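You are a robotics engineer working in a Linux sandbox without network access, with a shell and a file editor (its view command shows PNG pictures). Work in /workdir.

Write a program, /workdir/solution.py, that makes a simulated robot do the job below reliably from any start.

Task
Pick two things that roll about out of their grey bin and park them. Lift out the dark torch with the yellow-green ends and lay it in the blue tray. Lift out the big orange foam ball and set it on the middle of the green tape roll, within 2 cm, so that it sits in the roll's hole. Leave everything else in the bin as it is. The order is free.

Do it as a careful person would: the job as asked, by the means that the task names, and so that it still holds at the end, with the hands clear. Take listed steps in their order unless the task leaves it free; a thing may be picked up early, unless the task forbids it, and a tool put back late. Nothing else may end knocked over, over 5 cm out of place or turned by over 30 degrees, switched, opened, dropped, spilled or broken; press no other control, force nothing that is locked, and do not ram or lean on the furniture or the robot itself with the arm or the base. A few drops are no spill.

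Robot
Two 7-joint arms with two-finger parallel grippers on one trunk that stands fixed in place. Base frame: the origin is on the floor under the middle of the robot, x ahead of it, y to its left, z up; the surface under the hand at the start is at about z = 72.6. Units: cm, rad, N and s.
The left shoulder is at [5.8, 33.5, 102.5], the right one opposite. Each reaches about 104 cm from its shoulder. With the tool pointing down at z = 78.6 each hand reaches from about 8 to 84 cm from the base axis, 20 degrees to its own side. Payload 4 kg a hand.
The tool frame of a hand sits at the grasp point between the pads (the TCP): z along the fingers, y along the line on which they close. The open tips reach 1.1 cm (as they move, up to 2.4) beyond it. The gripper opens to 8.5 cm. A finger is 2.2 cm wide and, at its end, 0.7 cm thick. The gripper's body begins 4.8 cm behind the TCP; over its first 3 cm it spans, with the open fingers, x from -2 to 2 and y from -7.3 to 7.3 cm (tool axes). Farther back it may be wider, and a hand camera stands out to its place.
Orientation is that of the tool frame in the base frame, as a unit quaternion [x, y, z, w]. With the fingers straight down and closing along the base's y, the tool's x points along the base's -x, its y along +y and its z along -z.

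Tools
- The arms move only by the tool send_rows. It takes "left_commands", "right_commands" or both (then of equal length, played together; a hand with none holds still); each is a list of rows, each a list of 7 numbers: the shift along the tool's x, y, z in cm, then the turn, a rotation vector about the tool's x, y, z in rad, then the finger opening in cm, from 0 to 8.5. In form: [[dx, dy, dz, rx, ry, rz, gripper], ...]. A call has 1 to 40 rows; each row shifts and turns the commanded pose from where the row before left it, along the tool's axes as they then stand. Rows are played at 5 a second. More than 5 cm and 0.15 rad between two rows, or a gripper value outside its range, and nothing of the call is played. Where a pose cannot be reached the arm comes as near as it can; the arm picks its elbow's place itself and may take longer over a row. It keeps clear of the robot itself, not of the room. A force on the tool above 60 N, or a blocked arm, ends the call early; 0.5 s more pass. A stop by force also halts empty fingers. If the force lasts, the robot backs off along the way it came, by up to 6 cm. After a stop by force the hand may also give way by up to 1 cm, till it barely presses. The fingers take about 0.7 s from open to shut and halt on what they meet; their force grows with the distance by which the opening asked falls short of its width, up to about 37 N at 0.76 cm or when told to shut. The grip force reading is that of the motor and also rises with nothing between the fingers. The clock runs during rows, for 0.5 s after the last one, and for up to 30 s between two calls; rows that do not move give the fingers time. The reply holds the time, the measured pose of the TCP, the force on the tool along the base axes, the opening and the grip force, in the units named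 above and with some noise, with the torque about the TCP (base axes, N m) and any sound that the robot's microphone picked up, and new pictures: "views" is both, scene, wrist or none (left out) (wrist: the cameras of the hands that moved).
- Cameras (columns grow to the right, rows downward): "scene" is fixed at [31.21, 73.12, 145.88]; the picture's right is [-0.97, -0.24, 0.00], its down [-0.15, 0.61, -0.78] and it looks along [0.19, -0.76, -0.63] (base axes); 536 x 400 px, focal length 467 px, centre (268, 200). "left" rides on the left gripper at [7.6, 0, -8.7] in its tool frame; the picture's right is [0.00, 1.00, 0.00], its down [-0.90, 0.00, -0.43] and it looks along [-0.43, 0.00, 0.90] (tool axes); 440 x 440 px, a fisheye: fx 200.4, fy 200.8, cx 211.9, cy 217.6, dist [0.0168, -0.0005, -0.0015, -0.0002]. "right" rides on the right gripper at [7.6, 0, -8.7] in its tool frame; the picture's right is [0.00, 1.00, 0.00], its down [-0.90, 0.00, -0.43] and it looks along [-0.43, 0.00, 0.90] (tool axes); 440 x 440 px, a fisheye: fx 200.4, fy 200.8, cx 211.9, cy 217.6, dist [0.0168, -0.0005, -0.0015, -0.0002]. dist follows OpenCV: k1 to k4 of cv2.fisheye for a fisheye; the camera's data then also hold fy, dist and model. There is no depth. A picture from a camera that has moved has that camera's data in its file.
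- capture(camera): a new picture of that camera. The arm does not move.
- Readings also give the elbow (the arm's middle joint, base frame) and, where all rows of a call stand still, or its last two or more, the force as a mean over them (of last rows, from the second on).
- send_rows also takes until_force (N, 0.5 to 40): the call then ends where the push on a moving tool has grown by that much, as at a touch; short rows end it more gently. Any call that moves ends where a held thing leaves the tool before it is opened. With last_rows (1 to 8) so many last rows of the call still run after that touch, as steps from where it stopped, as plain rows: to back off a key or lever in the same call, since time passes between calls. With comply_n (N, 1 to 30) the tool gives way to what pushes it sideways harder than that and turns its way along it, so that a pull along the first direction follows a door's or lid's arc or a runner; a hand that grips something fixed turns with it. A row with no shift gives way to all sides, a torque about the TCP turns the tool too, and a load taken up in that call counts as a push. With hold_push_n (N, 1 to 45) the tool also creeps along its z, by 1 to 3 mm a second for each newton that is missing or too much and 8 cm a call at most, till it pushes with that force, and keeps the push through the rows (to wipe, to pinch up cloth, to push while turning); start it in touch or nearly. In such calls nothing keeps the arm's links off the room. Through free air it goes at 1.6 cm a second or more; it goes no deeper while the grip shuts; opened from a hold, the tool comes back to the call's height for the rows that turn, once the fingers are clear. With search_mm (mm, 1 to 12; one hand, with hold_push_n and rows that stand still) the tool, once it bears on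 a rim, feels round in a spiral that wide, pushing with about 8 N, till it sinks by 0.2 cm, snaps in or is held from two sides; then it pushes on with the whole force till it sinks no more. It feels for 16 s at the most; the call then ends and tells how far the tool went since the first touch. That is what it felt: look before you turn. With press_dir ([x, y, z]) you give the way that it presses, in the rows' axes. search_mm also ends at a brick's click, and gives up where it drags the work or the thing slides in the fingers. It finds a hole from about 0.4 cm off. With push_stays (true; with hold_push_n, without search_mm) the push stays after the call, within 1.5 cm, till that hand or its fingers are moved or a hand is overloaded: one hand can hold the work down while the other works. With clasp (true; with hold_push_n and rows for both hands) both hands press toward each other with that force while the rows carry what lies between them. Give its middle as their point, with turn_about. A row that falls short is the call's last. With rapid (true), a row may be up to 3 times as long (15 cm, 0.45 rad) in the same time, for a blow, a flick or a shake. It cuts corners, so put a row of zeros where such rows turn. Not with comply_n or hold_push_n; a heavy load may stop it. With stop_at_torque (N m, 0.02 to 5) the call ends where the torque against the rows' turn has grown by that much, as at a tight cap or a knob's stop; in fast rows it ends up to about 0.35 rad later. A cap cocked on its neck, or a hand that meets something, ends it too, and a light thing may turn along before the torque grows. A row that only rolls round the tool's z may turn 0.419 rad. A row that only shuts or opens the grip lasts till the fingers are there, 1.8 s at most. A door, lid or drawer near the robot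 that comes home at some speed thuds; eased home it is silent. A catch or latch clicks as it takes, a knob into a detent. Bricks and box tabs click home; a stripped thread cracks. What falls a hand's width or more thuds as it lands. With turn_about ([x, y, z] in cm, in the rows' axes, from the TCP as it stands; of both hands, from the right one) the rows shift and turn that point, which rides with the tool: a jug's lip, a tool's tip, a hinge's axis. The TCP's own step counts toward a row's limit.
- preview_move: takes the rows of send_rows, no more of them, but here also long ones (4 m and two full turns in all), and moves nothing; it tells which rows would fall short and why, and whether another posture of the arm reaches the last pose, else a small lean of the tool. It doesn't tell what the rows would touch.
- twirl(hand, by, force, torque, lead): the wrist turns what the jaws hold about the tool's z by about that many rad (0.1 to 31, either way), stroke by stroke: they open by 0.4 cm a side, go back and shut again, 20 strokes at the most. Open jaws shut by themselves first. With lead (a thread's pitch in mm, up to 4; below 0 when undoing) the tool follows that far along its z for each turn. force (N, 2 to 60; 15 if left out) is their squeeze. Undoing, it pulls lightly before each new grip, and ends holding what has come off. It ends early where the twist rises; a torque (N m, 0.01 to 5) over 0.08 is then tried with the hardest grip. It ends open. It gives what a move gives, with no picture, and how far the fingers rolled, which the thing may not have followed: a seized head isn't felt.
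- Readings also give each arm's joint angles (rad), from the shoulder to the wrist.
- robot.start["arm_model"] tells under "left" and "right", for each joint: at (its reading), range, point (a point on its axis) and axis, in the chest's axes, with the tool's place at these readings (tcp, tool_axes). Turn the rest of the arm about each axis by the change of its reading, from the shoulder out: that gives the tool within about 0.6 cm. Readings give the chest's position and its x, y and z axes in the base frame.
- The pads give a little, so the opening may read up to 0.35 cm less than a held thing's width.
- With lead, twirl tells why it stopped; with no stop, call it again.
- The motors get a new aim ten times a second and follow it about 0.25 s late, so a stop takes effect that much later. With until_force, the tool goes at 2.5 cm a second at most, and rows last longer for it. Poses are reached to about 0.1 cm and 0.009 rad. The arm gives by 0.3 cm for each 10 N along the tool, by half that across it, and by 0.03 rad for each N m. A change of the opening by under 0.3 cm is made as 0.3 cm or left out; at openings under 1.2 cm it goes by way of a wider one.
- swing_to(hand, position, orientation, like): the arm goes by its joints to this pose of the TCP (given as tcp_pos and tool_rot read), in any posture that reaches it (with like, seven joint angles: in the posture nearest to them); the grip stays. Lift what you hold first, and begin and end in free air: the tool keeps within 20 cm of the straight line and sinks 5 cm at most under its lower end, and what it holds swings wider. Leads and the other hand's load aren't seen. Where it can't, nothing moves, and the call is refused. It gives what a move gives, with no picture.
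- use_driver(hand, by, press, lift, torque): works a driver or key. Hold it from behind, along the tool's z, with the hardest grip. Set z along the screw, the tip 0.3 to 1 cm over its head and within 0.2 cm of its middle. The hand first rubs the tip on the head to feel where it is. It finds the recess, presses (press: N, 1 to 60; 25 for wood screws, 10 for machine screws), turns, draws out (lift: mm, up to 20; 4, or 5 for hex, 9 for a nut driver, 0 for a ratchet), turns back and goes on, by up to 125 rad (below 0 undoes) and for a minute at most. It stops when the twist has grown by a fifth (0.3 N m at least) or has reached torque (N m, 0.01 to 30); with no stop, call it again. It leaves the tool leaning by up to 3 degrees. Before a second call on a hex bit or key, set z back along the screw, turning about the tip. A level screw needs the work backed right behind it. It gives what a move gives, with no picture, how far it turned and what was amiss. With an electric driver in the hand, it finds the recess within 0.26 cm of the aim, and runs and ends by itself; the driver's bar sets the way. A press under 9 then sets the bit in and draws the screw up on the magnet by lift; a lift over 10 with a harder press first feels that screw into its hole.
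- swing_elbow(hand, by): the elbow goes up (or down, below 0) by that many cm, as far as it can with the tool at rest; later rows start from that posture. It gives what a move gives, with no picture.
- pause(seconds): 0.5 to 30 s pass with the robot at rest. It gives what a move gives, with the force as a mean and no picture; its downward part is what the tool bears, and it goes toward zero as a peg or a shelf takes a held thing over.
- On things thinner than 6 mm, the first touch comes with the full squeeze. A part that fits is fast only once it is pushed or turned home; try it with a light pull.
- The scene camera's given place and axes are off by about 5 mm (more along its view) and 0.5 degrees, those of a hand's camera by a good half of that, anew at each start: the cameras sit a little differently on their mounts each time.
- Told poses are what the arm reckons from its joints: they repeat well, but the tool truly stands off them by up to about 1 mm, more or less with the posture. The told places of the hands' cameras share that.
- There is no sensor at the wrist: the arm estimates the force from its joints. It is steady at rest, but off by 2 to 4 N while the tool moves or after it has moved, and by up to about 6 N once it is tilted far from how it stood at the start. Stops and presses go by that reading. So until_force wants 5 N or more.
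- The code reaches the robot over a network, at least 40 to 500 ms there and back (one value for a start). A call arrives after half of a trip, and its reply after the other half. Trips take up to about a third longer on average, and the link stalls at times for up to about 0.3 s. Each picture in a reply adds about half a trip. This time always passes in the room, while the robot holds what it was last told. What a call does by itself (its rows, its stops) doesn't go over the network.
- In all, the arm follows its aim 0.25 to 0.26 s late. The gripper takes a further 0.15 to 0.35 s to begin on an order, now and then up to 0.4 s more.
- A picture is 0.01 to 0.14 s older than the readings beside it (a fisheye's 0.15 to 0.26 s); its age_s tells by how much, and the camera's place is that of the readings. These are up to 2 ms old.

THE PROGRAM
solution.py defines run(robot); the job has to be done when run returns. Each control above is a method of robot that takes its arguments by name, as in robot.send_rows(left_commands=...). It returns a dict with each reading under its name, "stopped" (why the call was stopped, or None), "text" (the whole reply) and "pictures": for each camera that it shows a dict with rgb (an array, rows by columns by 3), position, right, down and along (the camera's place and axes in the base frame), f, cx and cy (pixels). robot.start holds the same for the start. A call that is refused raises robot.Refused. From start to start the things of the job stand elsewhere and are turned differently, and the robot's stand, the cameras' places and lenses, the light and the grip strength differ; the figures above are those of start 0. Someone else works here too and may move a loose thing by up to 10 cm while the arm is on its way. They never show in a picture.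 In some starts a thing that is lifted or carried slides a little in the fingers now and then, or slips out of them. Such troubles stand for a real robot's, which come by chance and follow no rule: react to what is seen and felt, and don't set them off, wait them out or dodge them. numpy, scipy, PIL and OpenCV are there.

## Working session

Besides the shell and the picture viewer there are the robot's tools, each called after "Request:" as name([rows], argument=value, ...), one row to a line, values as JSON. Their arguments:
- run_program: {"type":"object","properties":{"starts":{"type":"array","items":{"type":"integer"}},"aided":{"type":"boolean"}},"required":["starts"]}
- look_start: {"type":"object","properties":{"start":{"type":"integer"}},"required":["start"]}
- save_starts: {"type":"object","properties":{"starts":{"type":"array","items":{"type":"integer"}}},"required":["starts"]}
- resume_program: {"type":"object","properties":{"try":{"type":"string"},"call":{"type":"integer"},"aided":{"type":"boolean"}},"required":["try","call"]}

Start 0 reads:
t: 0.0
left_tcp_pos: [48.28, 25.0, 106.47]
left_tool_rot: [0.0, 1.0, 0.001, 0.001]
left_force: [0.0, 0.0, 0.0]
left_moment: [0.0, 0.0, 0.0]
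left_width: 8.51
left_finger_force: 0.0
left_joint angles: [-0.459, 0.457, -1.012, 1.429, 0.387, 1.466, 2.594]
left_elbow: [21.8, 41.71, 140.5]
right_tcp_pos: [50.92, -19.02, 97.61]
right_tool_rot: [0.001, 1.0, 0.001, 0.001]
right_force: [0.0, 0.0, 0.0]
right_moment: [0.0, 0.0, 0.0]
right_width: 8.51
right_finger_force: 0.1
right_joint angles: [-0.195, 0.569, -0.806, 1.501, 0.422, 1.251, 2.475]
right_elbow: [27.7, -37.99, 138.22]
chest position: [0.01, 0.01, 102.46]
chest axes: [[1.0, -0.0002, 0.0], [0.0002, 1.0, 0.0], [0.0, 0.0, 1.0]]
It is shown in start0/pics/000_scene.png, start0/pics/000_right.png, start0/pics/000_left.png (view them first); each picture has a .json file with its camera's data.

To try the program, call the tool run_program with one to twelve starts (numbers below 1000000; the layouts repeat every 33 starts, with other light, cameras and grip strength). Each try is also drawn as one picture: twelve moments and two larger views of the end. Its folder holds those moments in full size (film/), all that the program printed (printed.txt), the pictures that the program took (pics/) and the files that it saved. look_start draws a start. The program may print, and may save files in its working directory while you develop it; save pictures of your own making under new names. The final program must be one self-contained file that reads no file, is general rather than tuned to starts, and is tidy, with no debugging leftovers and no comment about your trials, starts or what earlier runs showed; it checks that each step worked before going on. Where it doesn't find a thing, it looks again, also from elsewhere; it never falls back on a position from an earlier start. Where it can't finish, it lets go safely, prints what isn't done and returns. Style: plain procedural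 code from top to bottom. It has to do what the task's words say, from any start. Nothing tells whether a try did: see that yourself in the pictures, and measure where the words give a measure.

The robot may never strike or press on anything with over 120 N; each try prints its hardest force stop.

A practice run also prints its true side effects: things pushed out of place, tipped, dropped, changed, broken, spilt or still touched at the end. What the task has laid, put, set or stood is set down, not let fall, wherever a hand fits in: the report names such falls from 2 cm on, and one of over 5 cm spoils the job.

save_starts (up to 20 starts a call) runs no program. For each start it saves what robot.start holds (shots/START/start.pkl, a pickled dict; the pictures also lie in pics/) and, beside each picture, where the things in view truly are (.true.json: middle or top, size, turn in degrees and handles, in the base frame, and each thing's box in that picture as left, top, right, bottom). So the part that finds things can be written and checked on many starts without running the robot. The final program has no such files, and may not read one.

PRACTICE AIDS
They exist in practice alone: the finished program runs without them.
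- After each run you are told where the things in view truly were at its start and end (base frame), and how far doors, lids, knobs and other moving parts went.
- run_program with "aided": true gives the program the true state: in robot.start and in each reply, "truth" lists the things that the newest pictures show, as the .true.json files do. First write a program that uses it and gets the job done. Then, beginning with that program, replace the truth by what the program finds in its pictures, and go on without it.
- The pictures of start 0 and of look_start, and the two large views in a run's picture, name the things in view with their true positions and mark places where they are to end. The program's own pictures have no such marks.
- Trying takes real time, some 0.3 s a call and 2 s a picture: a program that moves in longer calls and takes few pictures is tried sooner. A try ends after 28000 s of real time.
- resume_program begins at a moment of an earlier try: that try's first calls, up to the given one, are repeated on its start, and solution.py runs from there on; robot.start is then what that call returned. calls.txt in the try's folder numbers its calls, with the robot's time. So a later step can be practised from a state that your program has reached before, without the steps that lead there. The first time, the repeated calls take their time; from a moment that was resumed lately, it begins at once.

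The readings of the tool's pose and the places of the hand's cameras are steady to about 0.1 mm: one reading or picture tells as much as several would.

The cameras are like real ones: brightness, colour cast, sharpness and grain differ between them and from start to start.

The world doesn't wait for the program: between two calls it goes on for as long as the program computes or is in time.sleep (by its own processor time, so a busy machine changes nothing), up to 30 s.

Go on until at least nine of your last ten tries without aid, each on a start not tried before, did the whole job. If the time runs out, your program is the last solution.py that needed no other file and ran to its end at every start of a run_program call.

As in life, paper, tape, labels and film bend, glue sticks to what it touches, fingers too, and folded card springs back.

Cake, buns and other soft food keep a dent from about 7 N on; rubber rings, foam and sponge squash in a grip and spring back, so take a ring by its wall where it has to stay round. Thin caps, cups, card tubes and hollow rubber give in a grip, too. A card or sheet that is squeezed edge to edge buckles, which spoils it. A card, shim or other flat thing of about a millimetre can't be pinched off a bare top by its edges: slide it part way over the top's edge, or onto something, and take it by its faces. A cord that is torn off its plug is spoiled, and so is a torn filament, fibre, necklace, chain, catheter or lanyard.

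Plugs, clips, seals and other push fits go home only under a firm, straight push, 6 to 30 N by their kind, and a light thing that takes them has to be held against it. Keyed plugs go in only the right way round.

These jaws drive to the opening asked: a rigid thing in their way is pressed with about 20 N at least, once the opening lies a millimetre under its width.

```bash
cd /workdir; ls -laR . | head -50; cat start0/pics/*.json; nproc; python3 -V; python3 -c "import cv2, scipy, numpy; print(cv2.__version__, scipy.__version__, numpy.__version__)"
```

```text
.:
total 16
drwxr-xr-x  4 agent agent 4096 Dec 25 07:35 .
drwxr-xr-x 22 root  root  4096 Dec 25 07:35 ..
drwxr-xr-x  2 agent agent 4096 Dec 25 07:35 pics
drwxr-xr-x  3 agent agent 4096 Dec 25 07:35 start0

./pics:
total 8
drwxr-xr-x 2 agent agent 4096 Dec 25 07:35 .
drwxr-xr-x 4 agent agent 4096 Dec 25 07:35 ..

./start0:
total 12
drwxr-xr-x 3 agent agent 4096 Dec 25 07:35 .
drwxr-xr-x 4 agent agent 4096 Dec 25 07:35 ..
drwxr-xr-x 2 agent agent 4096 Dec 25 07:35 pics

./start0/pics:
total 872
drwxr-xr-x 2 agent agent   4096 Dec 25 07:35 .
drwxr-xr-x 3 agent agent   4096 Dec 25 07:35 ..
-rw-r--r-- 1 agent agent    271 Jan  1  1970 000_left.json
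-rw-r--r-- 1 agent agent 301853 Jan  1  1970 000_left.png
-rw-r--r-- 1 agent agent    271 Jan  1  1970 000_right.json
-rw-r--r-- 1 agent agent 282268 Jan  1  1970 000_right.png
-rw-r--r-- 1 agent agent    196 Jan  1  1970 000_scene.json
-rw-r--r-- 1 agent agent 286694 Jan  1  1970 000_scene.png
{"position": [40.58, 25.09, 115.14], "right": [0.0011, 1.0, 0.0035], "down": [0.9029, -0.0025, 0.4298], "along": [0.4298, 0.0026, -0.9029], "f": 200.4, "cx": 211.9, "cy": 217.6, "fy": 200.8, "dist": [0.0168, -0.0005, -0.0015, -0.0002], "model": "fisheye", "age_s": 0.177}{"position": [43.33, -19.04, 106.29], "right": [0.0027, 1.0, 0.0024], "down": [0.9031, -0.0034, 0.4294], "along": [0.4294, 0.001, -0.9031], "f": 200.4, "cx": 211.9, "cy": 217.6, "fy": 200.8, "dist": [0.0168, -0.0005, -0.0015, -0.0002], "model": "fisheye", "age_s": 0.191}{"position": [31.21, 73.12, 145.88], "right": [-0.9709, -0.2394, 0.0], "down": [-0.1503, 0.6098, -0.7782], "along": [0.1863, -0.7556, -0.628], "f": 466.9, "cx": 268.0, "cy": 200.0, "age_s": 0.042}2
Python 3.13.15
4.12.0 1.16.1 2.3.5
```

View /workdir/start0/pics/000_scene.png

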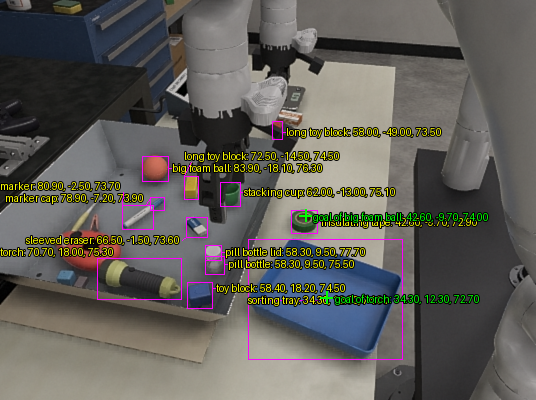

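View /workdir/start0/pics/000_right.png

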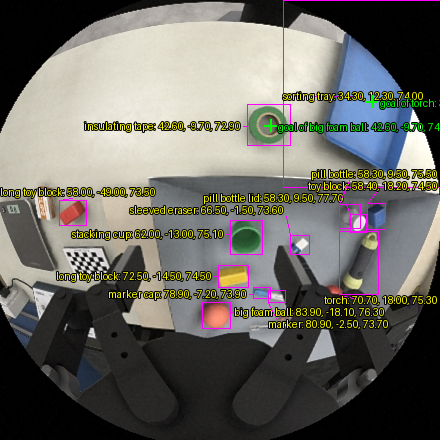

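View /workdir/start0/pics/000_left.png

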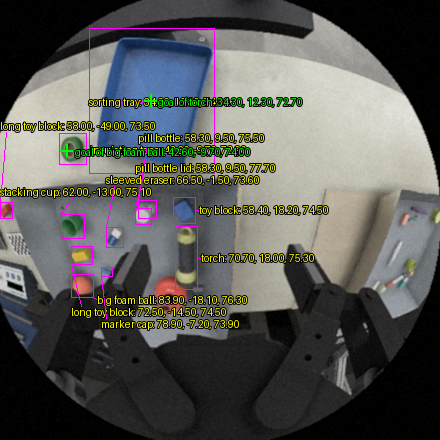

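Request:
save_starts(starts=[0,1,2,3,4,5,6,7,8,9,10,11,12,13,14,15,16,17,18,19])

```text
shots/0: start.pkl, pics/000_scene.true.json, pics/000_right.true.json, pics/000_left.true.json
shots/1: start.pkl, pics/000_scene.true.json, pics/000_right.true.json, pics/000_left.true.json
shots/2: start.pkl, pics/000_scene.true.json, pics/000_right.true.json, pics/000_left.true.json
shots/3: start.pkl, pics/000_scene.true.json, pics/000_right.true.json, pics/000_left.true.json
shots/4: start.pkl, pics/000_scene.true.json, pics/000_right.true.json, pics/000_left.true.json
shots/5: start.pkl, pics/000_scene.true.json, pics/000_right.true.json, pics/000_left.true.json
shots/6: start.pkl, pics/000_scene.true.json, pics/000_right.true.json, pics/000_left.true.json
shots/7: start.pkl, pics/000_scene.true.json, pics/000_right.true.json, pics/000_left.true.json
shots/8: start.pkl, pics/000_scene.true.json, pics/000_right.true.json, pics/000_left.true.json
shots/9: start.pkl, pics/000_scene.true.json, pics/000_right.true.json, pics/000_left.true.json
shots/10: start.pkl, pics/000_scene.true.json, pics/000_right.true.json, pics/000_left.true.json
shots/11: start.pkl, pics/000_scene.true.json, pics/000_right.true.json, pics/000_left.true.json
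shots/12: start.pkl, pics/000_scene.true.json, pics/000_right.true.json, pics/000_left.true.json
shots/13: start.pkl, pics/000_scene.true.json, pics/000_right.true.json, pics/000_left.true.json
shots/14: start.pkl, pics/000_scene.true.json, pics/000_right.true.json, pics/000_left.true.json
shots/15: start.pkl, pics/000_scene.true.json, pics/000_right.true.json, pics/000_left.true.json
shots/16: start.pkl, pics/000_scene.true.json, pics/000_right.true.json, pics/000_left.true.json
shots/17: start.pkl, pics/000_scene.true.json, pics/000_right.true.json, pics/000_left.true.json
shots/18: start.pkl, pics/000_scene.true.json, pics/000_right.true.json, pics/000_left.true.json
shots/19: start.pkl, pics/000_scene.true.json, pics/000_right.true.json, pics/000_left.true.json
```

```bash
cd /workdir; ls -R shots/0; for c in scene left right; do echo $c; cat shots/0/pics/000_$c.true.json; echo; done; python3 -c "
import pickle
d=pickle.load(open('shots/0/start.pkl','rb'))
for k,v in d.items():
    if k=='pictures':
        for c,p in v.items(): print(c,{a:(b if a!='rgb' else (b.shape,b.dtype)) for a,b in p.items()})
    else: print(k,repr(v))
"
```

```text
shots/0:
pics
start.pkl

shots/0/pics:
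000_left.json
000_left.png
000_left.true.json
000_right.json
000_right.png
000_right.true.json
000_scene.json
000_scene.png
000_scene.true.json
scene
{"time_s": 0.0, "things": [{"name": "torch", "centre": [70.7, 18.0, 75.3], "size": [17.0, 5.2, 5.5], "yaw": -4.0, "tilt": 18, "foot_top_z": [71.5, 79.1], "box": [97, 258, 181, 299]}, {"name": "sorting tray", "centre": [34.3, 12.3, 74.0], "size": [20.0, 25.0, 4.0], "yaw": -105.0, "tilt": 0, "foot_top_z": [72.0, 76.0], "box": [248, 239, 402, 359]}, {"name": "big foam ball", "centre": [83.9, -18.1, 76.3], "size": [6.6, 6.6, 6.6], "yaw": -6.0, "tilt": 0, "foot_top_z": [73.0, 79.6], "box": [142, 156, 168, 181]}, {"name": "insulating tape", "centre": [42.6, -9.7, 72.9], "size": [6.2, 6.2, 1.9], "yaw": -45.0, "tilt": 0, "foot_top_z": [72.0, 73.9], "box": [291, 210, 317, 233]}, {"name": "stacking cup", "centre": [62.0, -13.0, 75.1], "size": [5.4, 5.1, 4.2], "yaw": -90.0, "tilt": 0, "foot_top_z": [73.0, 77.2], "box": [220, 182, 240, 206]}, {"name": "long toy block", "centre": [72.5, -14.5, 74.5], "size": [6.0, 3.0, 3.0], "yaw": -75.0, "tilt": 0, "foot_top_z": [73.0, 76.0], "box": [184, 176, 198, 199]}, {"name": "sleeved eraser", "centre": [66.5, -1.5, 73.6], "size": [6.0, 2.3, 1.2], "yaw": -40.0, "tilt": 0, "foot_top_z": [73.0, 74.2], "box": [186, 217, 207, 237]}, {"name": "pill bottle lid", "centre": [58.3, 9.5, 77.7], "size": [3.2, 3.2, 1.2], "yaw": 110.0, "tilt": 0, "foot_top_z": [77.1, 78.3], "box": [205, 245, 221, 260]}, {"name": "toy block", "centre": [58.4, 18.2, 74.5], "size": [3.6, 4.4, 3.0], "yaw": -62.0, "tilt": 0, "foot_top_z": [73.0, 76.0], "box": [187, 282, 212, 308]}, {"name": "pill bottle", "centre": [58.3, 9.5, 75.5], "size": [3.7, 3.7, 5.0], "yaw": 110.0, "tilt": 0, "foot_top_z": [73.0, 78.0], "box": [205, 256, 224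, 274]}, {"name": "marker cap", "centre": [78.9, -7.2, 73.9], "size": [1.5, 1.8, 3.9], "yaw": 158.0, "tilt": 90, "foot_top_z": [72.8, 75.0], "box": [150, 197, 164, 210]}, {"name": "long toy block", "centre": [58.0, -49.0, 73.5], "size": [6.0, 3.0, 3.0], "yaw": -65.0, "tilt": 0, "foot_top_z": [72.0, 75.0], "box": [272, 121, 282, 139]}, {"name": "marker", "centre": [80.9, -2.5, 73.7], "size": [1.5, 1.5, 10.5], "yaw": 158.0, "tilt": 90, "foot_top_z": [72.8, 74.7], "box": [122, 205, 153, 229]}]}
left
{"time_s": 0.0, "things": [{"name": "torch", "centre": [70.7, 18.0, 75.3], "size": [17.0, 5.2, 5.5], "yaw": -4.0, "tilt": 18, "foot_top_z": [71.5, 79.1], "box": [175, 226, 197, 289]}, {"name": "sorting tray", "centre": [34.3, 12.3, 74.0], "size": [20.0, 25.0, 4.0], "yaw": -105.0, "tilt": 0, "foot_top_z": [72.0, 76.0], "box": [89, 28, 214, 173]}, {"name": "big foam ball", "centre": [83.9, -18.1, 76.3], "size": [6.6, 6.6, 6.6], "yaw": -6.0, "tilt": 0, "foot_top_z": [73.0, 79.6], "box": [71, 274, 93, 297]}, {"name": "insulating tape", "centre": [42.6, -9.7, 72.9], "size": [6.2, 6.2, 1.9], "yaw": -45.0, "tilt": 0, "foot_top_z": [72.0, 73.9], "box": [59, 133, 86, 164]}, {"name": "stacking cup", "centre": [62.0, -13.0, 75.1], "size": [5.4, 5.1, 4.2], "yaw": -90.0, "tilt": 0, "foot_top_z": [73.0, 77.2], "box": [61, 214, 84, 238]}, {"name": "long toy block", "centre": [72.5, -14.5, 74.5], "size": [6.0, 3.0, 3.0], "yaw": -75.0, "tilt": 0, "foot_top_z": [73.0, 76.0], "box": [71, 246, 92, 264]}, {"name": "sleeved eraser", "centre": [66.5, -1.5, 73.6], "size": [6.0, 2.3, 1.2], "yaw": -40.0, "tilt": 0, "foot_top_z": [73.0, 74.2], "box": [106, 227, 123, 247]}, {"name": "pill bottle lid", "centre": [58.3, 9.5, 77.7], "size": [3.2, 3.2, 1.2], "yaw": 110.0, "tilt": 0, "foot_top_z": [77.1, 78.3],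 "box": [135, 208, 151, 224]}, {"name": "toy block", "centre": [58.4, 18.2, 74.5], "size": [3.6, 4.4, 3.0], "yaw": -62.0, "tilt": 0, "foot_top_z": [73.0, 76.0], "box": [173, 197, 195, 223]}, {"name": "pill bottle", "centre": [58.3, 9.5, 75.5], "size": [3.7, 3.7, 5.0], "yaw": 110.0, "tilt": 0, "foot_top_z": [73.0, 78.0], "box": [138, 200, 156, 218]}, {"name": "marker cap", "centre": [78.9, -7.2, 73.9], "size": [1.5, 1.8, 3.9], "yaw": 158.0, "tilt": 90, "foot_top_z": [72.8, 75.0], "box": [101, 267, 112, 276]}, {"name": "long toy block", "centre": [58.0, -49.0, 73.5], "size": [6.0, 3.0, 3.0], "yaw": -65.0, "tilt": 0, "foot_top_z": [72.0, 75.0], "box": [0, 202, 12, 218]}, {"name": "marker", "centre": [80.9, -2.5, 73.7], "size": [1.5, 1.5, 10.5], "yaw": 158.0, "tilt": 90, "foot_top_z": [72.8, 74.7]}]}
right
{"time_s": 0.0, "things": [{"name": "torch", "centre": [70.7, 18.0, 75.3], "size": [17.0, 5.2, 5.5], "yaw": -4.0, "tilt": 18, "foot_top_z": [71.5, 79.1], "box": [339, 231, 378, 294]}, {"name": "sorting tray", "centre": [34.3, 12.3, 74.0], "size": [20.0, 25.0, 4.0], "yaw": -105.0, "tilt": 0, "foot_top_z": [72.0, 76.0], "box": [283, 0, 442, 187]}, {"name": "big foam ball", "centre": [83.9, -18.1, 76.3], "size": [6.6, 6.6, 6.6], "yaw": -6.0, "tilt": 0, "foot_top_z": [73.0, 79.6], "box": [202, 302, 230, 328]}, {"name": "insulating tape", "centre": [42.6, -9.7, 72.9], "size": [6.2, 6.2, 1.9], "yaw": -45.0, "tilt": 0, "foot_top_z": [72.0, 73.9], "box": [247, 104, 290, 145]}, {"name": "stacking cup", "centre": [62.0, -13.0, 75.1], "size": [5.4, 5.1, 4.2], "yaw": -90.0, "tilt": 0, "foot_top_z": [73.0, 77.2], "box": [230, 220, 262, 254]}, {"name": "long toy block", "centre": [72.5, -14.5, 74.5], "size": [6.0, 3.0, 3.0], "yaw": -75.0, "tilt": 0, "foot_top_z": [73.0, 76.0], "box": [218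, 265, 248, 287]}, {"name": "sleeved eraser", "centre": [66.5, -1.5, 73.6], "size": [6.0, 2.3, 1.2], "yaw": -40.0, "tilt": 0, "foot_top_z": [73.0, 74.2], "box": [290, 235, 309, 254]}, {"name": "pill bottle lid", "centre": [58.3, 9.5, 77.7], "size": [3.2, 3.2, 1.2], "yaw": 110.0, "tilt": 0, "foot_top_z": [77.1, 78.3], "box": [350, 214, 366, 232]}, {"name": "toy block", "centre": [58.4, 18.2, 74.5], "size": [3.6, 4.4, 3.0], "yaw": -62.0, "tilt": 0, "foot_top_z": [73.0, 76.0], "box": [367, 203, 385, 229]}, {"name": "pill bottle", "centre": [58.3, 9.5, 75.5], "size": [3.7, 3.7, 5.0], "yaw": 110.0, "tilt": 0, "foot_top_z": [73.0, 78.0], "box": [339, 204, 360, 228]}, {"name": "marker cap", "centre": [78.9, -7.2, 73.9], "size": [1.5, 1.8, 3.9], "yaw": 158.0, "tilt": 90, "foot_top_z": [72.8, 75.0], "box": [253, 287, 270, 298]}, {"name": "long toy block", "centre": [58.0, -49.0, 73.5], "size": [6.0, 3.0, 3.0], "yaw": -65.0, "tilt": 0, "foot_top_z": [72.0, 75.0], "box": [59, 200, 86, 225]}, {"name": "marker", "centre": [80.9, -2.5, 73.7], "size": [1.5, 1.5, 10.5], "yaw": 158.0, "tilt": 90, "foot_top_z": [72.8, 74.7], "box": [268, 290, 285, 302]}]}
stopped None
text 't: 0.0\nleft_tcp_pos: [48.28, 25.0, 106.47]\nleft_tool_rot: [0.0, 1.0, 0.001, 0.001]\nleft_force: [0.0, 0.0, 0.0]\nleft_moment: [0.0, 0.0, 0.0]\nleft_width: 8.51\nleft_finger_force: 0.0\nleft_joint angles: [-0.459, 0.457, -1.012, 1.429, 0.387, 1.466, 2.594]\nleft_elbow: [21.8, 41.71, 140.5]\nright_tcp_pos: [50.92, -19.02, 97.61]\nright_tool_rot: [0.001, 1.0, 0.001, 0.001]\nright_force: [0.0, 0.0, 0.0]\nright_moment: [0.0, 0.0, 0.0]\nright_width: 8.51\nright_finger_force: 0.1\nright_joint angles: [-0.195, 0.569, -0.806, 1.501, 0.422, 1.251, 2.475]\nright_elbow: [27.7, -37.99, 138.22]\nchest position: [0.01, 0.01, 102.46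]\nchest axes: [[1.0, -0.0002, 0.0], [0.0002, 1.0, 0.0], [0.0, 0.0, 1.0]]'
t 0.0
left_tcp_pos [48.28, 25.0, 106.47]
left_tool_rot [0.0, 1.0, 0.001, 0.001]
left_force [0.0, 0.0, 0.0]
left_moment [0.0, 0.0, 0.0]
left_width 8.51
left_finger_force 0.0
left_joint angles [-0.459, 0.457, -1.012, 1.429, 0.387, 1.466, 2.594]
left_elbow [21.8, 41.71, 140.5]
right_tcp_pos [50.92, -19.02, 97.61]
right_tool_rot [0.001, 1.0, 0.001, 0.001]
right_force [0.0, 0.0, 0.0]
right_moment [0.0, 0.0, 0.0]
right_width 8.51
right_finger_force 0.1
right_joint angles [-0.195, 0.569, -0.806, 1.501, 0.422, 1.251, 2.475]
right_elbow [27.7, -37.99, 138.22]
chest position [0.01, 0.01, 102.46]
chest axes [[1.0, -0.0002, 0.0], [0.0002, 1.0, 0.0], [0.0, 0.0, 1.0]]
scene {'position': array([ 31.21,  73.12, 145.88]), 'right': array([-0.9709, -0.2394,  0.    ]), 'down': array([-0.1503,  0.6098, -0.7782]), 'along': array([ 0.1863, -0.7556, -0.628 ]), 'f': 466.9, 'cx': 268.0, 'cy': 200.0, 'age_s': 0.042, 'rgb': ((400, 536, 3), dtype('uint8'))}
right {'position': array([ 43.33, -19.04, 106.29]), 'right': array([0.0027, 1.    , 0.0024]), 'down': array([ 0.9031, -0.0034,  0.4294]), 'along': array([ 0.4294,  0.001 , -0.9031]), 'f': 200.4, 'cx': 211.9, 'cy': 217.6, 'fy': 200.8, 'dist': array([ 0.0168, -0.0005, -0.0015, -0.0002]), 'model': 'fisheye', 'age_s': 0.191, 'rgb': ((440, 440, 3), dtype('uint8'))}
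left {'position': array([ 40.58,  25.09, 115.14]), 'right': array([0.0011, 1.    , 0.0035]), 'down': array([ 0.9029, -0.0025,  0.4298]), 'along': array([ 0.4298,  0.0026, -0.9029]), 'f': 200.4, 'cx': 211.9, 'cy': 217.6, 'fy': 200.8, 'dist': array([ 0.0168, -0.0005, -0.0015, -0.0002]), 'model': 'fisheye', 'age_s': 0.177, 'rgb': ((440, 440, 3), dtype('uint8'))}
arm_model {'left': {'at': [-0.45832, 0.4564, -1.01264, 1.4296, 0.38799, 1.46555, 2.59391], 'range': [[-3.05433, 3.05433], [-2.19911, 2.19911], [-3.05433, 3.05433], [0.03491, 2.53073], [-3.05433, 3.05433], [-2.04204, 2.04204], [-3.05433, 3.05433]], 'point': [[6.0, 33.0, -12.84], [5.76, 33.48, 0.0], [13.8, 38.16, 18.88], [21.83, 41.74, 38.01], [39.24, 30.44, 36.06], [48.23, 24.95, 34.95], [48.25, 24.97, 18.2]], 'axis': [[0.0, 0.0, -1.0], [-0.4425, 0.8968, 0.0], [0.3953, 0.195, 0.8976], [0.4484, 0.8119, -0.3739], [0.8493, -0.5173, -0.1049], [0.5204, 0.8539, 0.0026], [0.0015, 0.0021, -1.0]], 'slides': [False, False, False, False, False, False, False], 'tcp': [48.27, 25.0, 4.0], 'tool_axes': [[-1.0, -0.0004, -0.0015], [-0.0004, 1.0, 0.0021], [0.0015, 0.0021, -1.0]]}, 'right': {'at': [-0.19478, 0.5695, -0.80687, 1.50098, 0.4222, 1.2507, 2.47453], 'range': [[-3.05433, 3.05433], [-2.19911, 2.19911], [-3.05433, 3.05433], [0.03491, 2.53073], [-3.05433, 3.05433], [-2.04204, 2.04204], [-3.05433, 3.05433]], 'point': [[6.0, -33.0, -12.84], [5.9, -33.53, 0.0], [16.9, -36.35, 17.72], [27.74, -38.04, 35.68], [43.0, -25.3, 29.4], [50.9, -19.07, 26.08], [50.9, -19.03, 9.34]], 'axis': [[0.0, 0.0, 1.0], [0.1936, 0.9811, 0.0], [-0.529, 0.1044, -0.8422], [-0.4627, 0.7964, 0.3894], [-0.7466, -0.5869, 0.3133], [-0.618, 0.7862, 0.0002], [-0.0009, -0.001, 1.0]], 'slides': [False, False, False, False, False, False, False], 'tcp': [50.92, -19.02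, -4.87], 'tool_axes': [[-1.0, 0.0009, -0.0009], [0.0009, 1.0, 0.001], [0.0009, 0.001, -1.0]]}}
```

Request:
save_starts(starts=[20,21,22])

```text
shots/20: start.pkl, pics/000_scene.true.json, pics/000_right.true.json, pics/000_left.true.json
shots/21: start.pkl, pics/000_scene.true.json, pics/000_right.true.json, pics/000_left.true.json
shots/22: start.pkl, pics/000_scene.true.json, pics/000_right.true.json, pics/000_left.true.json
```

```bash
cd /workdir; cat > lib0.py <<'E'
import pickle, json, numpy as np, cv2, glob, os
def load(s):
    d=pickle.load(open(f'/workdir/shots/{s}/start.pkl','rb'))
    T={}
    for c in ('scene','left','right'):
        for t in json.load(open(f'/workdir/shots/{s}/pics/000_{c}.true.json'))['things']:
            T.setdefault((t['name'],tuple(t['centre'])),t)
    return d,list(T.values())
E
python3 -c "
from lib0 import *
for s in range(20):
    d,T=load(s)
    print(s,d['left_tcp_pos'],d['right_tcp_pos'],d['pictures']['scene']['position'],d['chest position'])
    for t in T:
        if t['name'] in('torch','sorting tray','big foam ball','insulating tape'): print('   ',t['name'],t['centre'],t['size'],t['yaw'],t['tilt'],t['foot_top_z'])
    print('    ',[t['name'] for t in T])
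ims=[load(s)[0]['pictures']['scene']['rgb'] for s in range(20)]
for k in range(0,20,9):
    L=ims[k:k+9]; L+= [L[0]*0]*(9-len(L))
    cv2.imwrite(f'/tmp/m{k}.png',np.vstack([np.hstack(L[i:i+3]) for i in (0,3,6)])[...,::-1])
"
```

```text
0 [48.28, 25.0, 106.47] [50.92, -19.02, 97.61] [ 31.21  73.12 145.88] [0.01, 0.01, 102.46]
    torch [70.7, 18.0, 75.3] [17.0, 5.2, 5.5] -4.0 18 [71.5, 79.1]
    sorting tray [34.3, 12.3, 74.0] [20.0, 25.0, 4.0] -105.0 0 [72.0, 76.0]
    big foam ball [83.9, -18.1, 76.3] [6.6, 6.6, 6.6] -6.0 0 [73.0, 79.6]
    insulating tape [42.6, -9.7, 72.9] [6.2, 6.2, 1.9] -45.0 0 [72.0, 73.9]
     ['torch', 'sorting tray', 'big foam ball', 'insulating tape', 'stacking cup', 'long toy block', 'sleeved eraser', 'pill bottle lid', 'toy block', 'pill bottle', 'marker cap', 'long toy block', 'marker']
1 [49.21, 23.16, 106.01] [49.91, -21.6, 105.99] [ 90.01 -59.35 153.46] [0.0, 0.01, 102.49]
    torch [70.7, 18.0, 75.3] [17.0, 5.2, 5.5] -4.0 18 [71.5, 79.1]
    sorting tray [35.7, 25.4, 74.0] [20.0, 25.0, 4.0] 179.0 0 [72.0, 76.0]
    big foam ball [91.8, -15.4, 76.3] [6.6, 6.6, 6.6] 54.0 0 [73.0, 79.6]
    insulating tape [43.4, -30.5, 72.9] [6.2, 6.2, 1.9] 76.0 0 [72.0, 73.9]
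     ['torch', 'sorting tray', 'big foam ball', 'insulating tape', 'pill bottle lid', 'toy block', 'stacking cup', 'pill bottle', 'long toy block', 'sleeved eraser', 'long toy block']
2 [39.02, 66.91, 99.67] [48.83, -23.82, 101.38] [112.91 120.73 166.89] [-0.01, 0.0, 102.46]
    torch [70.7, 23.0, 75.3] [17.0, 5.2, 5.5] -4.0 18 [71.5, 79.1]
    sorting tray [37.5, 15.7, 74.0] [20.0, 25.0, 4.0] 11.0 0 [72.0, 76.0]
    big foam ball [89.2, -9.9, 76.3] [6.6, 6.6, 6.6] 153.0 0 [73.0, 79.6]
    insulating tape [37.2, -19.4, 72.9] [6.2, 6.2, 1.9] -43.0 0 [72.0, 73.9]
     ['torch', 'sorting tray', 'big foam ball', 'insulating tape', 'stacking cup', 'long toy block', 'long toy block', 'clip box', 'eraser', 'sleeved eraser', 'checker board', 'felt pen cap']
3 [49.12, 23.22, 104.29] [52.44, -25.13, 98.49] [ 83.42 -68.66 138.03] [-0.0, 0.01, 102.49]
    torch [70.7, 18.0, 75.3] [17.0, 5.2, 5.5] -4.0 18 [71.5, 79.1]
    sorting tray [35.4, 19.6, 74.0] [20.0, 25.0, 4.0] 20.0 0 [72.0, 76.0]
    big foam ball [86.3, -13.7, 76.3] [6.6, 6.6, 6.6] -119.0 0 [73.0, 79.6]
    insulating tape [41.1, -26.0, 72.9] [6.2, 6.2, 1.9] 53.0 0 [72.0, 73.9]
     ['torch', 'sorting tray', 'big foam ball', 'insulating tape', 'stacking cup', 'pill bottle lid', 'toy block', 'long toy block', 'pill bottle', 'long toy block', 'sleeved eraser', 'marker cap', 'clip box', 'checker board', 'marker']
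4 [51.96, 15.92, 102.89] [48.77, -23.97, 102.59] [110.34  45.89 151.52] [-0.01, -0.0, 102.49]
    torch [65.7, 18.0, 75.3] [17.0, 5.2, 5.5] -4.0 18 [71.5, 79.1]
    sorting tray [32.5, 29.0, 74.0] [20.0, 25.0, 4.0] 90.0 0 [72.0, 76.0]
    big foam ball [82.8, -17.2, 76.3] [6.6, 6.6, 6.6] 31.0 0 [73.0, 79.6]
    insulating tape [27.6, -34.5, 72.9] [6.2, 6.2, 1.9] 180.0 0 [72.0, 73.9]
     ['torch', 'sorting tray', 'big foam ball', 'insulating tape', 'pill bottle lid', 'toy block', 'pill bottle', 'torch button', 'stacking cup', 'long toy block', 'sleeved eraser', 'long toy block', 'small eraser', 'tape measure', 'small pale toy block', 'marker cap']
5 [50.15, 20.68, 100.95] [50.86, -19.23, 100.27] [100.29 -46.62 149.04] [0.01, -0.01, 102.48]
    torch [70.7, 23.0, 75.3] [17.0, 5.2, 5.5] -4.0 18 [71.5, 79.1]
    sorting tray [35.5, 30.2, 74.0] [20.0, 25.0, 4.0] -158.0 0 [72.0, 76.0]
    big foam ball [85.9, -12.4, 76.3] [6.6, 6.6, 6.6] 6.0 0 [73.0, 79.6]
    insulating tape [41.2, -25.9, 72.9] [6.2, 6.2, 1.9] -3.0 0 [72.0, 73.9]
     ['torch', 'sorting tray', 'big foam ball', 'insulating tape', 'pill bottle lid', 'toy block', 'pill bottle', 'stacking cup', 'long toy block', 'sleeved eraser', 'long toy block', 'marker cap', 'clip box', 'small eraser', 'checker board', 'tape measure']
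6 [50.87, 19.15, 103.23] [48.39, -24.76, 99.59] [ 76.85 -42.3  162.8 ] [-0.01, -0.0, 102.48]
    torch [65.7, 23.0, 75.3] [17.0, 5.2, 5.5] -4.0 18 [71.5, 79.1]
    sorting tray [32.7, 13.0, 74.0] [20.0, 25.0, 4.0] 106.0 0 [72.0, 76.0]
    big foam ball [75.6, -12.3, 76.3] [6.6, 6.6, 6.6] 29.0 0 [73.0, 79.6]
    insulating tape [28.8, -24.2, 72.9] [6.2, 6.2, 1.9] 109.0 0 [72.0, 73.9]
     ['torch', 'sorting tray', 'big foam ball', 'insulating tape', 'pill bottle lid', 'pill bottle', 'toy block', 'stacking cup', 'torch button', 'long toy block', 'long toy block', 'sleeved eraser', 'clip box', 'checker board', 'small eraser', 'tape measure']
7 [50.84, 19.2, 101.14] [51.66, -16.71, 99.68] [134.16 -46.64 172.07] [-0.0, 0.01, 102.5]
    torch [70.7, 23.0, 75.3] [17.0, 5.2, 5.5] -4.0 18 [71.5, 79.1]
    sorting tray [38.5, 16.5, 74.0] [20.0, 25.0, 4.0] 100.0 0 [72.0, 76.0]
    big foam ball [89.1, -12.8, 76.3] [6.6, 6.6, 6.6] -179.0 0 [73.0, 79.6]
    insulating tape [47.5, -24.6, 72.9] [6.2, 6.2, 1.9] 50.0 0 [72.0, 73.9]
     ['torch', 'sorting tray', 'big foam ball', 'insulating tape', 'pill bottle lid', 'pill bottle', 'toy block', 'stacking cup', 'long toy block', 'sleeved eraser', 'long toy block', 'marker cap', 'small eraser', 'marker', 'tape measure', 'clip box']
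8 [51.25, 18.05, 101.42] [49.82, -21.77, 102.03] [ 99.76 -89.34 156.08] [0.0, 0.02, 102.5]
    torch [65.7, 18.0, 75.3] [17.0, 5.2, 5.5] -4.0 18 [71.5, 79.1]
    sorting tray [30.6, 6.9, 74.0] [20.0, 25.0, 4.0] -21.0 0 [72.0, 76.0]
    big foam ball [75.9, -16.4, 76.3] [6.6, 6.6, 6.6] 108.0 0 [73.0, 79.6]
    insulating tape [37.4, -22.9, 72.9] [6.2, 6.2, 1.9] -105.0 0 [72.0, 73.9]
     ['torch', 'sorting tray', 'big foam ball', 'insulating tape', 'pill bottle lid', 'toy block', 'pill bottle', 'stacking cup', 'long toy block', 'sleeved eraser', 'small eraser', 'long toy block', 'marker cap', 'tape measure', 'small pale toy block', 'marker']
9 [49.25, 22.87, 105.63] [52.4, -14.25, 102.15] [ 91.31  98.   178.15] [0.0, 0.01, 102.48]
    torch [70.7, 23.0, 75.3] [17.0, 5.2, 5.5] -4.0 18 [71.5, 79.1]
    sorting tray [34.3, 18.8, 74.0] [20.0, 25.0, 4.0] 70.0 0 [72.0, 76.0]
    big foam ball [92.0, -11.8, 76.3] [6.6, 6.6, 6.6] -141.0 0 [73.0, 79.6]
    insulating tape [42.6, -10.7, 72.9] [6.2, 6.2, 1.9] 119.0 0 [72.0, 73.9]
     ['torch', 'sorting tray', 'big foam ball', 'insulating tape', 'stacking cup', 'pill bottle lid', 'toy block', 'pill bottle', 'long toy block', 'sleeved eraser', 'marker cap', 'long toy block', 'marker']
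10 [50.09, 35.99, 103.37] [45.68, -5.16, 98.29] [110.12   0.25 166.97] [-0.02, -0.0, 102.48]
    torch [65.7, 18.0, 75.3] [17.0, 5.2, 5.5] -4.0 18 [71.5, 79.1]
    sorting tray [31.1, 36.8, 74.0] [20.0, 25.0, 4.0] -7.0 0 [72.0, 76.0]
    big foam ball [83.6, -15.1, 76.3] [6.6, 6.6, 6.6] 132.0 0 [73.0, 79.6]
    insulating tape [34.4, 4.8, 72.9] [6.2, 6.2, 1.9] 7.0 0 [72.0, 73.9]
     ['torch', 'sorting tray', 'big foam ball', 'insulating tape', 'pill bottle lid', 'stacking cup', 'pill bottle', 'sleeved eraser', 'long toy block', 'toy block', 'marker cap', 'marker', 'small eraser']
11 [49.75, 21.96, 99.2] [50.82, -19.16, 98.01] [ 78.24 -41.44 161.4 ] [-0.0, -0.01, 102.48]
    torch [65.7, 18.0, 75.3] [17.0, 5.2, 5.5] -4.0 18 [71.5, 79.1]
    sorting tray [34.9, 8.5, 74.0] [20.0, 25.0, 4.0] 173.0 0 [72.0, 76.0]
    big foam ball [75.9, -15.3, 76.3] [6.6, 6.6, 6.6] 86.0 0 [73.0, 79.6]
    insulating tape [24.4, -19.2, 72.9] [6.2, 6.2, 1.9] -124.0 0 [72.0, 73.9]
     ['torch', 'sorting tray', 'big foam ball', 'insulating tape', 'stacking cup', 'pill bottle lid', 'toy block', 'pill bottle', 'torch button', 'long toy block', 'sleeved eraser', 'marker cap', 'small eraser', 'long toy block', 'marker', 'small pale toy block']
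12 [48.37, 24.87, 106.09] [45.03, -9.24, 104.2] [ 75.39  70.65 158.99] [0.01, -0.0, 102.47]
    torch [65.7, 18.0, 75.3] [17.0, 5.2, 5.5] -4.0 18 [71.5, 79.1]
    sorting tray [31.5, 28.3, 74.0] [20.0, 25.0, 4.0] 83.0 0 [72.0, 76.0]
    big foam ball [81.7, -15.5, 76.3] [6.6, 6.6, 6.6] -63.0 0 [73.0, 79.6]
    insulating tape [38.8, -7.8, 72.9] [6.2, 6.2, 1.9] 75.0 0 [72.0, 73.9]
     ['torch', 'sorting tray', 'big foam ball', 'insulating tape', 'stacking cup', 'pill bottle lid', 'toy block', 'pill bottle', 'sleeved eraser', 'long toy block', 'marker cap', 'marker', 'small eraser']
13 [45.52, 29.77, 104.91] [43.95, -13.61, 105.4] [ 92.67  59.76 155.82] [0.01, 0.01, 102.47]
    torch [65.7, 23.0, 75.3] [17.0, 5.2, 5.5] -4.0 18 [71.5, 79.1]
    sorting tray [37.2, 23.7, 74.0] [20.0, 25.0, 4.0] -1.0 0 [72.0, 76.0]
    big foam ball [83.4, -12.1, 76.3] [6.6, 6.6, 6.6] 67.0 0 [73.0, 79.6]
    insulating tape [37.0, -7.8, 72.9] [6.2, 6.2, 1.9] -27.0 0 [72.0, 73.9]
     ['torch', 'sorting tray', 'big foam ball', 'insulating tape', 'pill bottle lid', 'toy block', 'stacking cup', 'pill bottle', 'torch button', 'long toy block', 'sleeved eraser', 'marker cap', 'long toy block']
14 [51.64, 17.05, 100.99] [51.54, -17.32, 98.63] [ 95.23 -27.24 163.77] [0.0, -0.0, 102.48]
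    torch [65.7, 23.0, 75.3] [17.0, 5.2, 5.5] -4.0 18 [71.5, 79.1]
    sorting tray [34.1, 12.1, 74.0] [20.0, 25.0, 4.0] -12.0 0 [72.0, 76.0]
    big foam ball [86.2, -11.4, 76.3] [6.6, 6.6, 6.6] -81.0 0 [73.0, 79.6]
    insulating tape [42.5, -28.8, 72.9] [6.2, 6.2, 1.9] -151.0 0 [72.0, 73.9]
     ['torch', 'sorting tray', 'big foam ball', 'insulating tape', 'pill bottle lid', 'stacking cup', 'pill bottle', 'toy block', 'torch button', 'long toy block', 'sleeved eraser', 'marker cap', 'long toy block', 'small eraser', 'marker', 'tape measure']
15 [49.01, 23.51, 104.86] [48.58, -24.33, 101.8] [130.31  52.82 174.16] [-0.01, 0.0, 102.48]
    torch [65.7, 13.0, 75.3] [17.0, 5.2, 5.5] -4.0 18 [71.5, 79.1]
    sorting tray [35.4, 24.5, 74.0] [20.0, 25.0, 4.0] 83.0 0 [72.0, 76.0]
    big foam ball [77.0, -21.5, 76.3] [6.6, 6.6, 6.6] -172.0 0 [73.0, 79.6]
    insulating tape [31.9, -13.7, 72.9] [6.2, 6.2, 1.9] 51.0 0 [72.0, 73.9]
     ['torch', 'sorting tray', 'big foam ball', 'insulating tape', 'stacking cup', 'toy block', 'pill bottle lid', 'long toy block', 'pill bottle', 'sleeved eraser', 'marker cap', 'long toy block', 'marker', 'small eraser']
16 [52.96, 33.69, 101.68] [51.21, -18.33, 99.89] [ 45.68  77.7  158.29] [0.01, -0.01, 102.49]
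    torch [65.7, 18.0, 75.3] [17.0, 5.2, 5.5] -4.0 18 [71.5, 79.1]
    sorting tray [32.8, 25.5, 74.0] [20.0, 25.0, 4.0] 27.0 0 [72.0, 76.0]
    big foam ball [80.3, -15.5, 76.3] [6.6, 6.6, 6.6] 16.0 0 [73.0, 79.6]
    insulating tape [40.5, -12.4, 72.9] [6.2, 6.2, 1.9] 92.0 0 [72.0, 73.9]
     ['torch', 'sorting tray', 'big foam ball', 'insulating tape', 'stacking cup', 'long toy block', 'toy block', 'sleeved eraser', 'pill bottle lid', 'pill bottle', 'marker cap', 'marker', 'small eraser', 'long toy block', 'small pale toy block', 'tape measure']
17 [48.25, 25.07, 104.36] [43.85, -13.87, 106.15] [107.1   -1.26 169.49] [0.01, -0.02, 102.48]
    torch [65.7, 18.0, 75.3] [17.0, 5.2, 5.5] -4.0 18 [71.5, 79.1]
    sorting tray [35.3, 37.5, 74.0] [20.0, 25.0, 4.0] -87.0 0 [72.0, 76.0]
    big foam ball [80.8, -15.7, 76.3] [6.6, 6.6, 6.6] 155.0 0 [73.0, 79.6]
    insulating tape [38.6, -37.4, 72.9] [6.2, 6.2, 1.9] 151.0 0 [72.0, 73.9]
     ['torch', 'sorting tray', 'big foam ball', 'insulating tape', 'pill bottle lid', 'toy block', 'pill bottle', 'stacking cup', 'sleeved eraser', 'long toy block', 'small eraser', 'marker cap']
18 [49.06, 23.42, 100.43] [51.51, -17.3, 101.15] [117.58  56.56 154.09] [-0.01, 0.01, 102.48]
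    torch [70.7, 23.0, 75.3] [17.0, 5.2, 5.5] -4.0 18 [71.5, 79.1]
    sorting tray [38.5, 36.0, 74.0] [20.0, 25.0, 4.0] -157.0 0 [72.0, 76.0]
    big foam ball [87.8, -9.8, 76.3] [6.6, 6.6, 6.6] -150.0 0 [73.0, 79.6]
    insulating tape [33.4, -27.1, 72.9] [6.2, 6.2, 1.9] 94.0 0 [72.0, 73.9]
     ['torch', 'sorting tray', 'big foam ball', 'insulating tape', 'pill bottle lid', 'toy block', 'pill bottle', 'stacking cup', 'long toy block', 'sleeved eraser', 'long toy block', 'marker cap', 'small eraser', 'clip box']
19 [47.83, 25.77, 103.62] [44.22, -12.56, 106.42] [ 30.17  75.09 152.95] [-0.01, -0.01, 102.48]
    torch [70.7, 23.0, 75.3] [17.0, 5.2, 5.5] -4.0 18 [71.5, 79.1]
    sorting tray [35.9, 17.4, 74.0] [20.0, 25.0, 4.0] -152.0 0 [72.0, 76.0]
    big foam ball [86.7, -9.2, 76.3] [6.6, 6.6, 6.6] 20.0 0 [73.0, 79.6]
    insulating tape [45.6, -6.3, 72.9] [6.2, 6.2, 1.9] 17.0 0 [72.0, 73.9]
     ['torch', 'sorting tray', 'big foam ball', 'insulating tape', 'pill bottle lid', 'toy block', 'pill bottle', 'stacking cup', 'sleeved eraser', 'long toy block']
```

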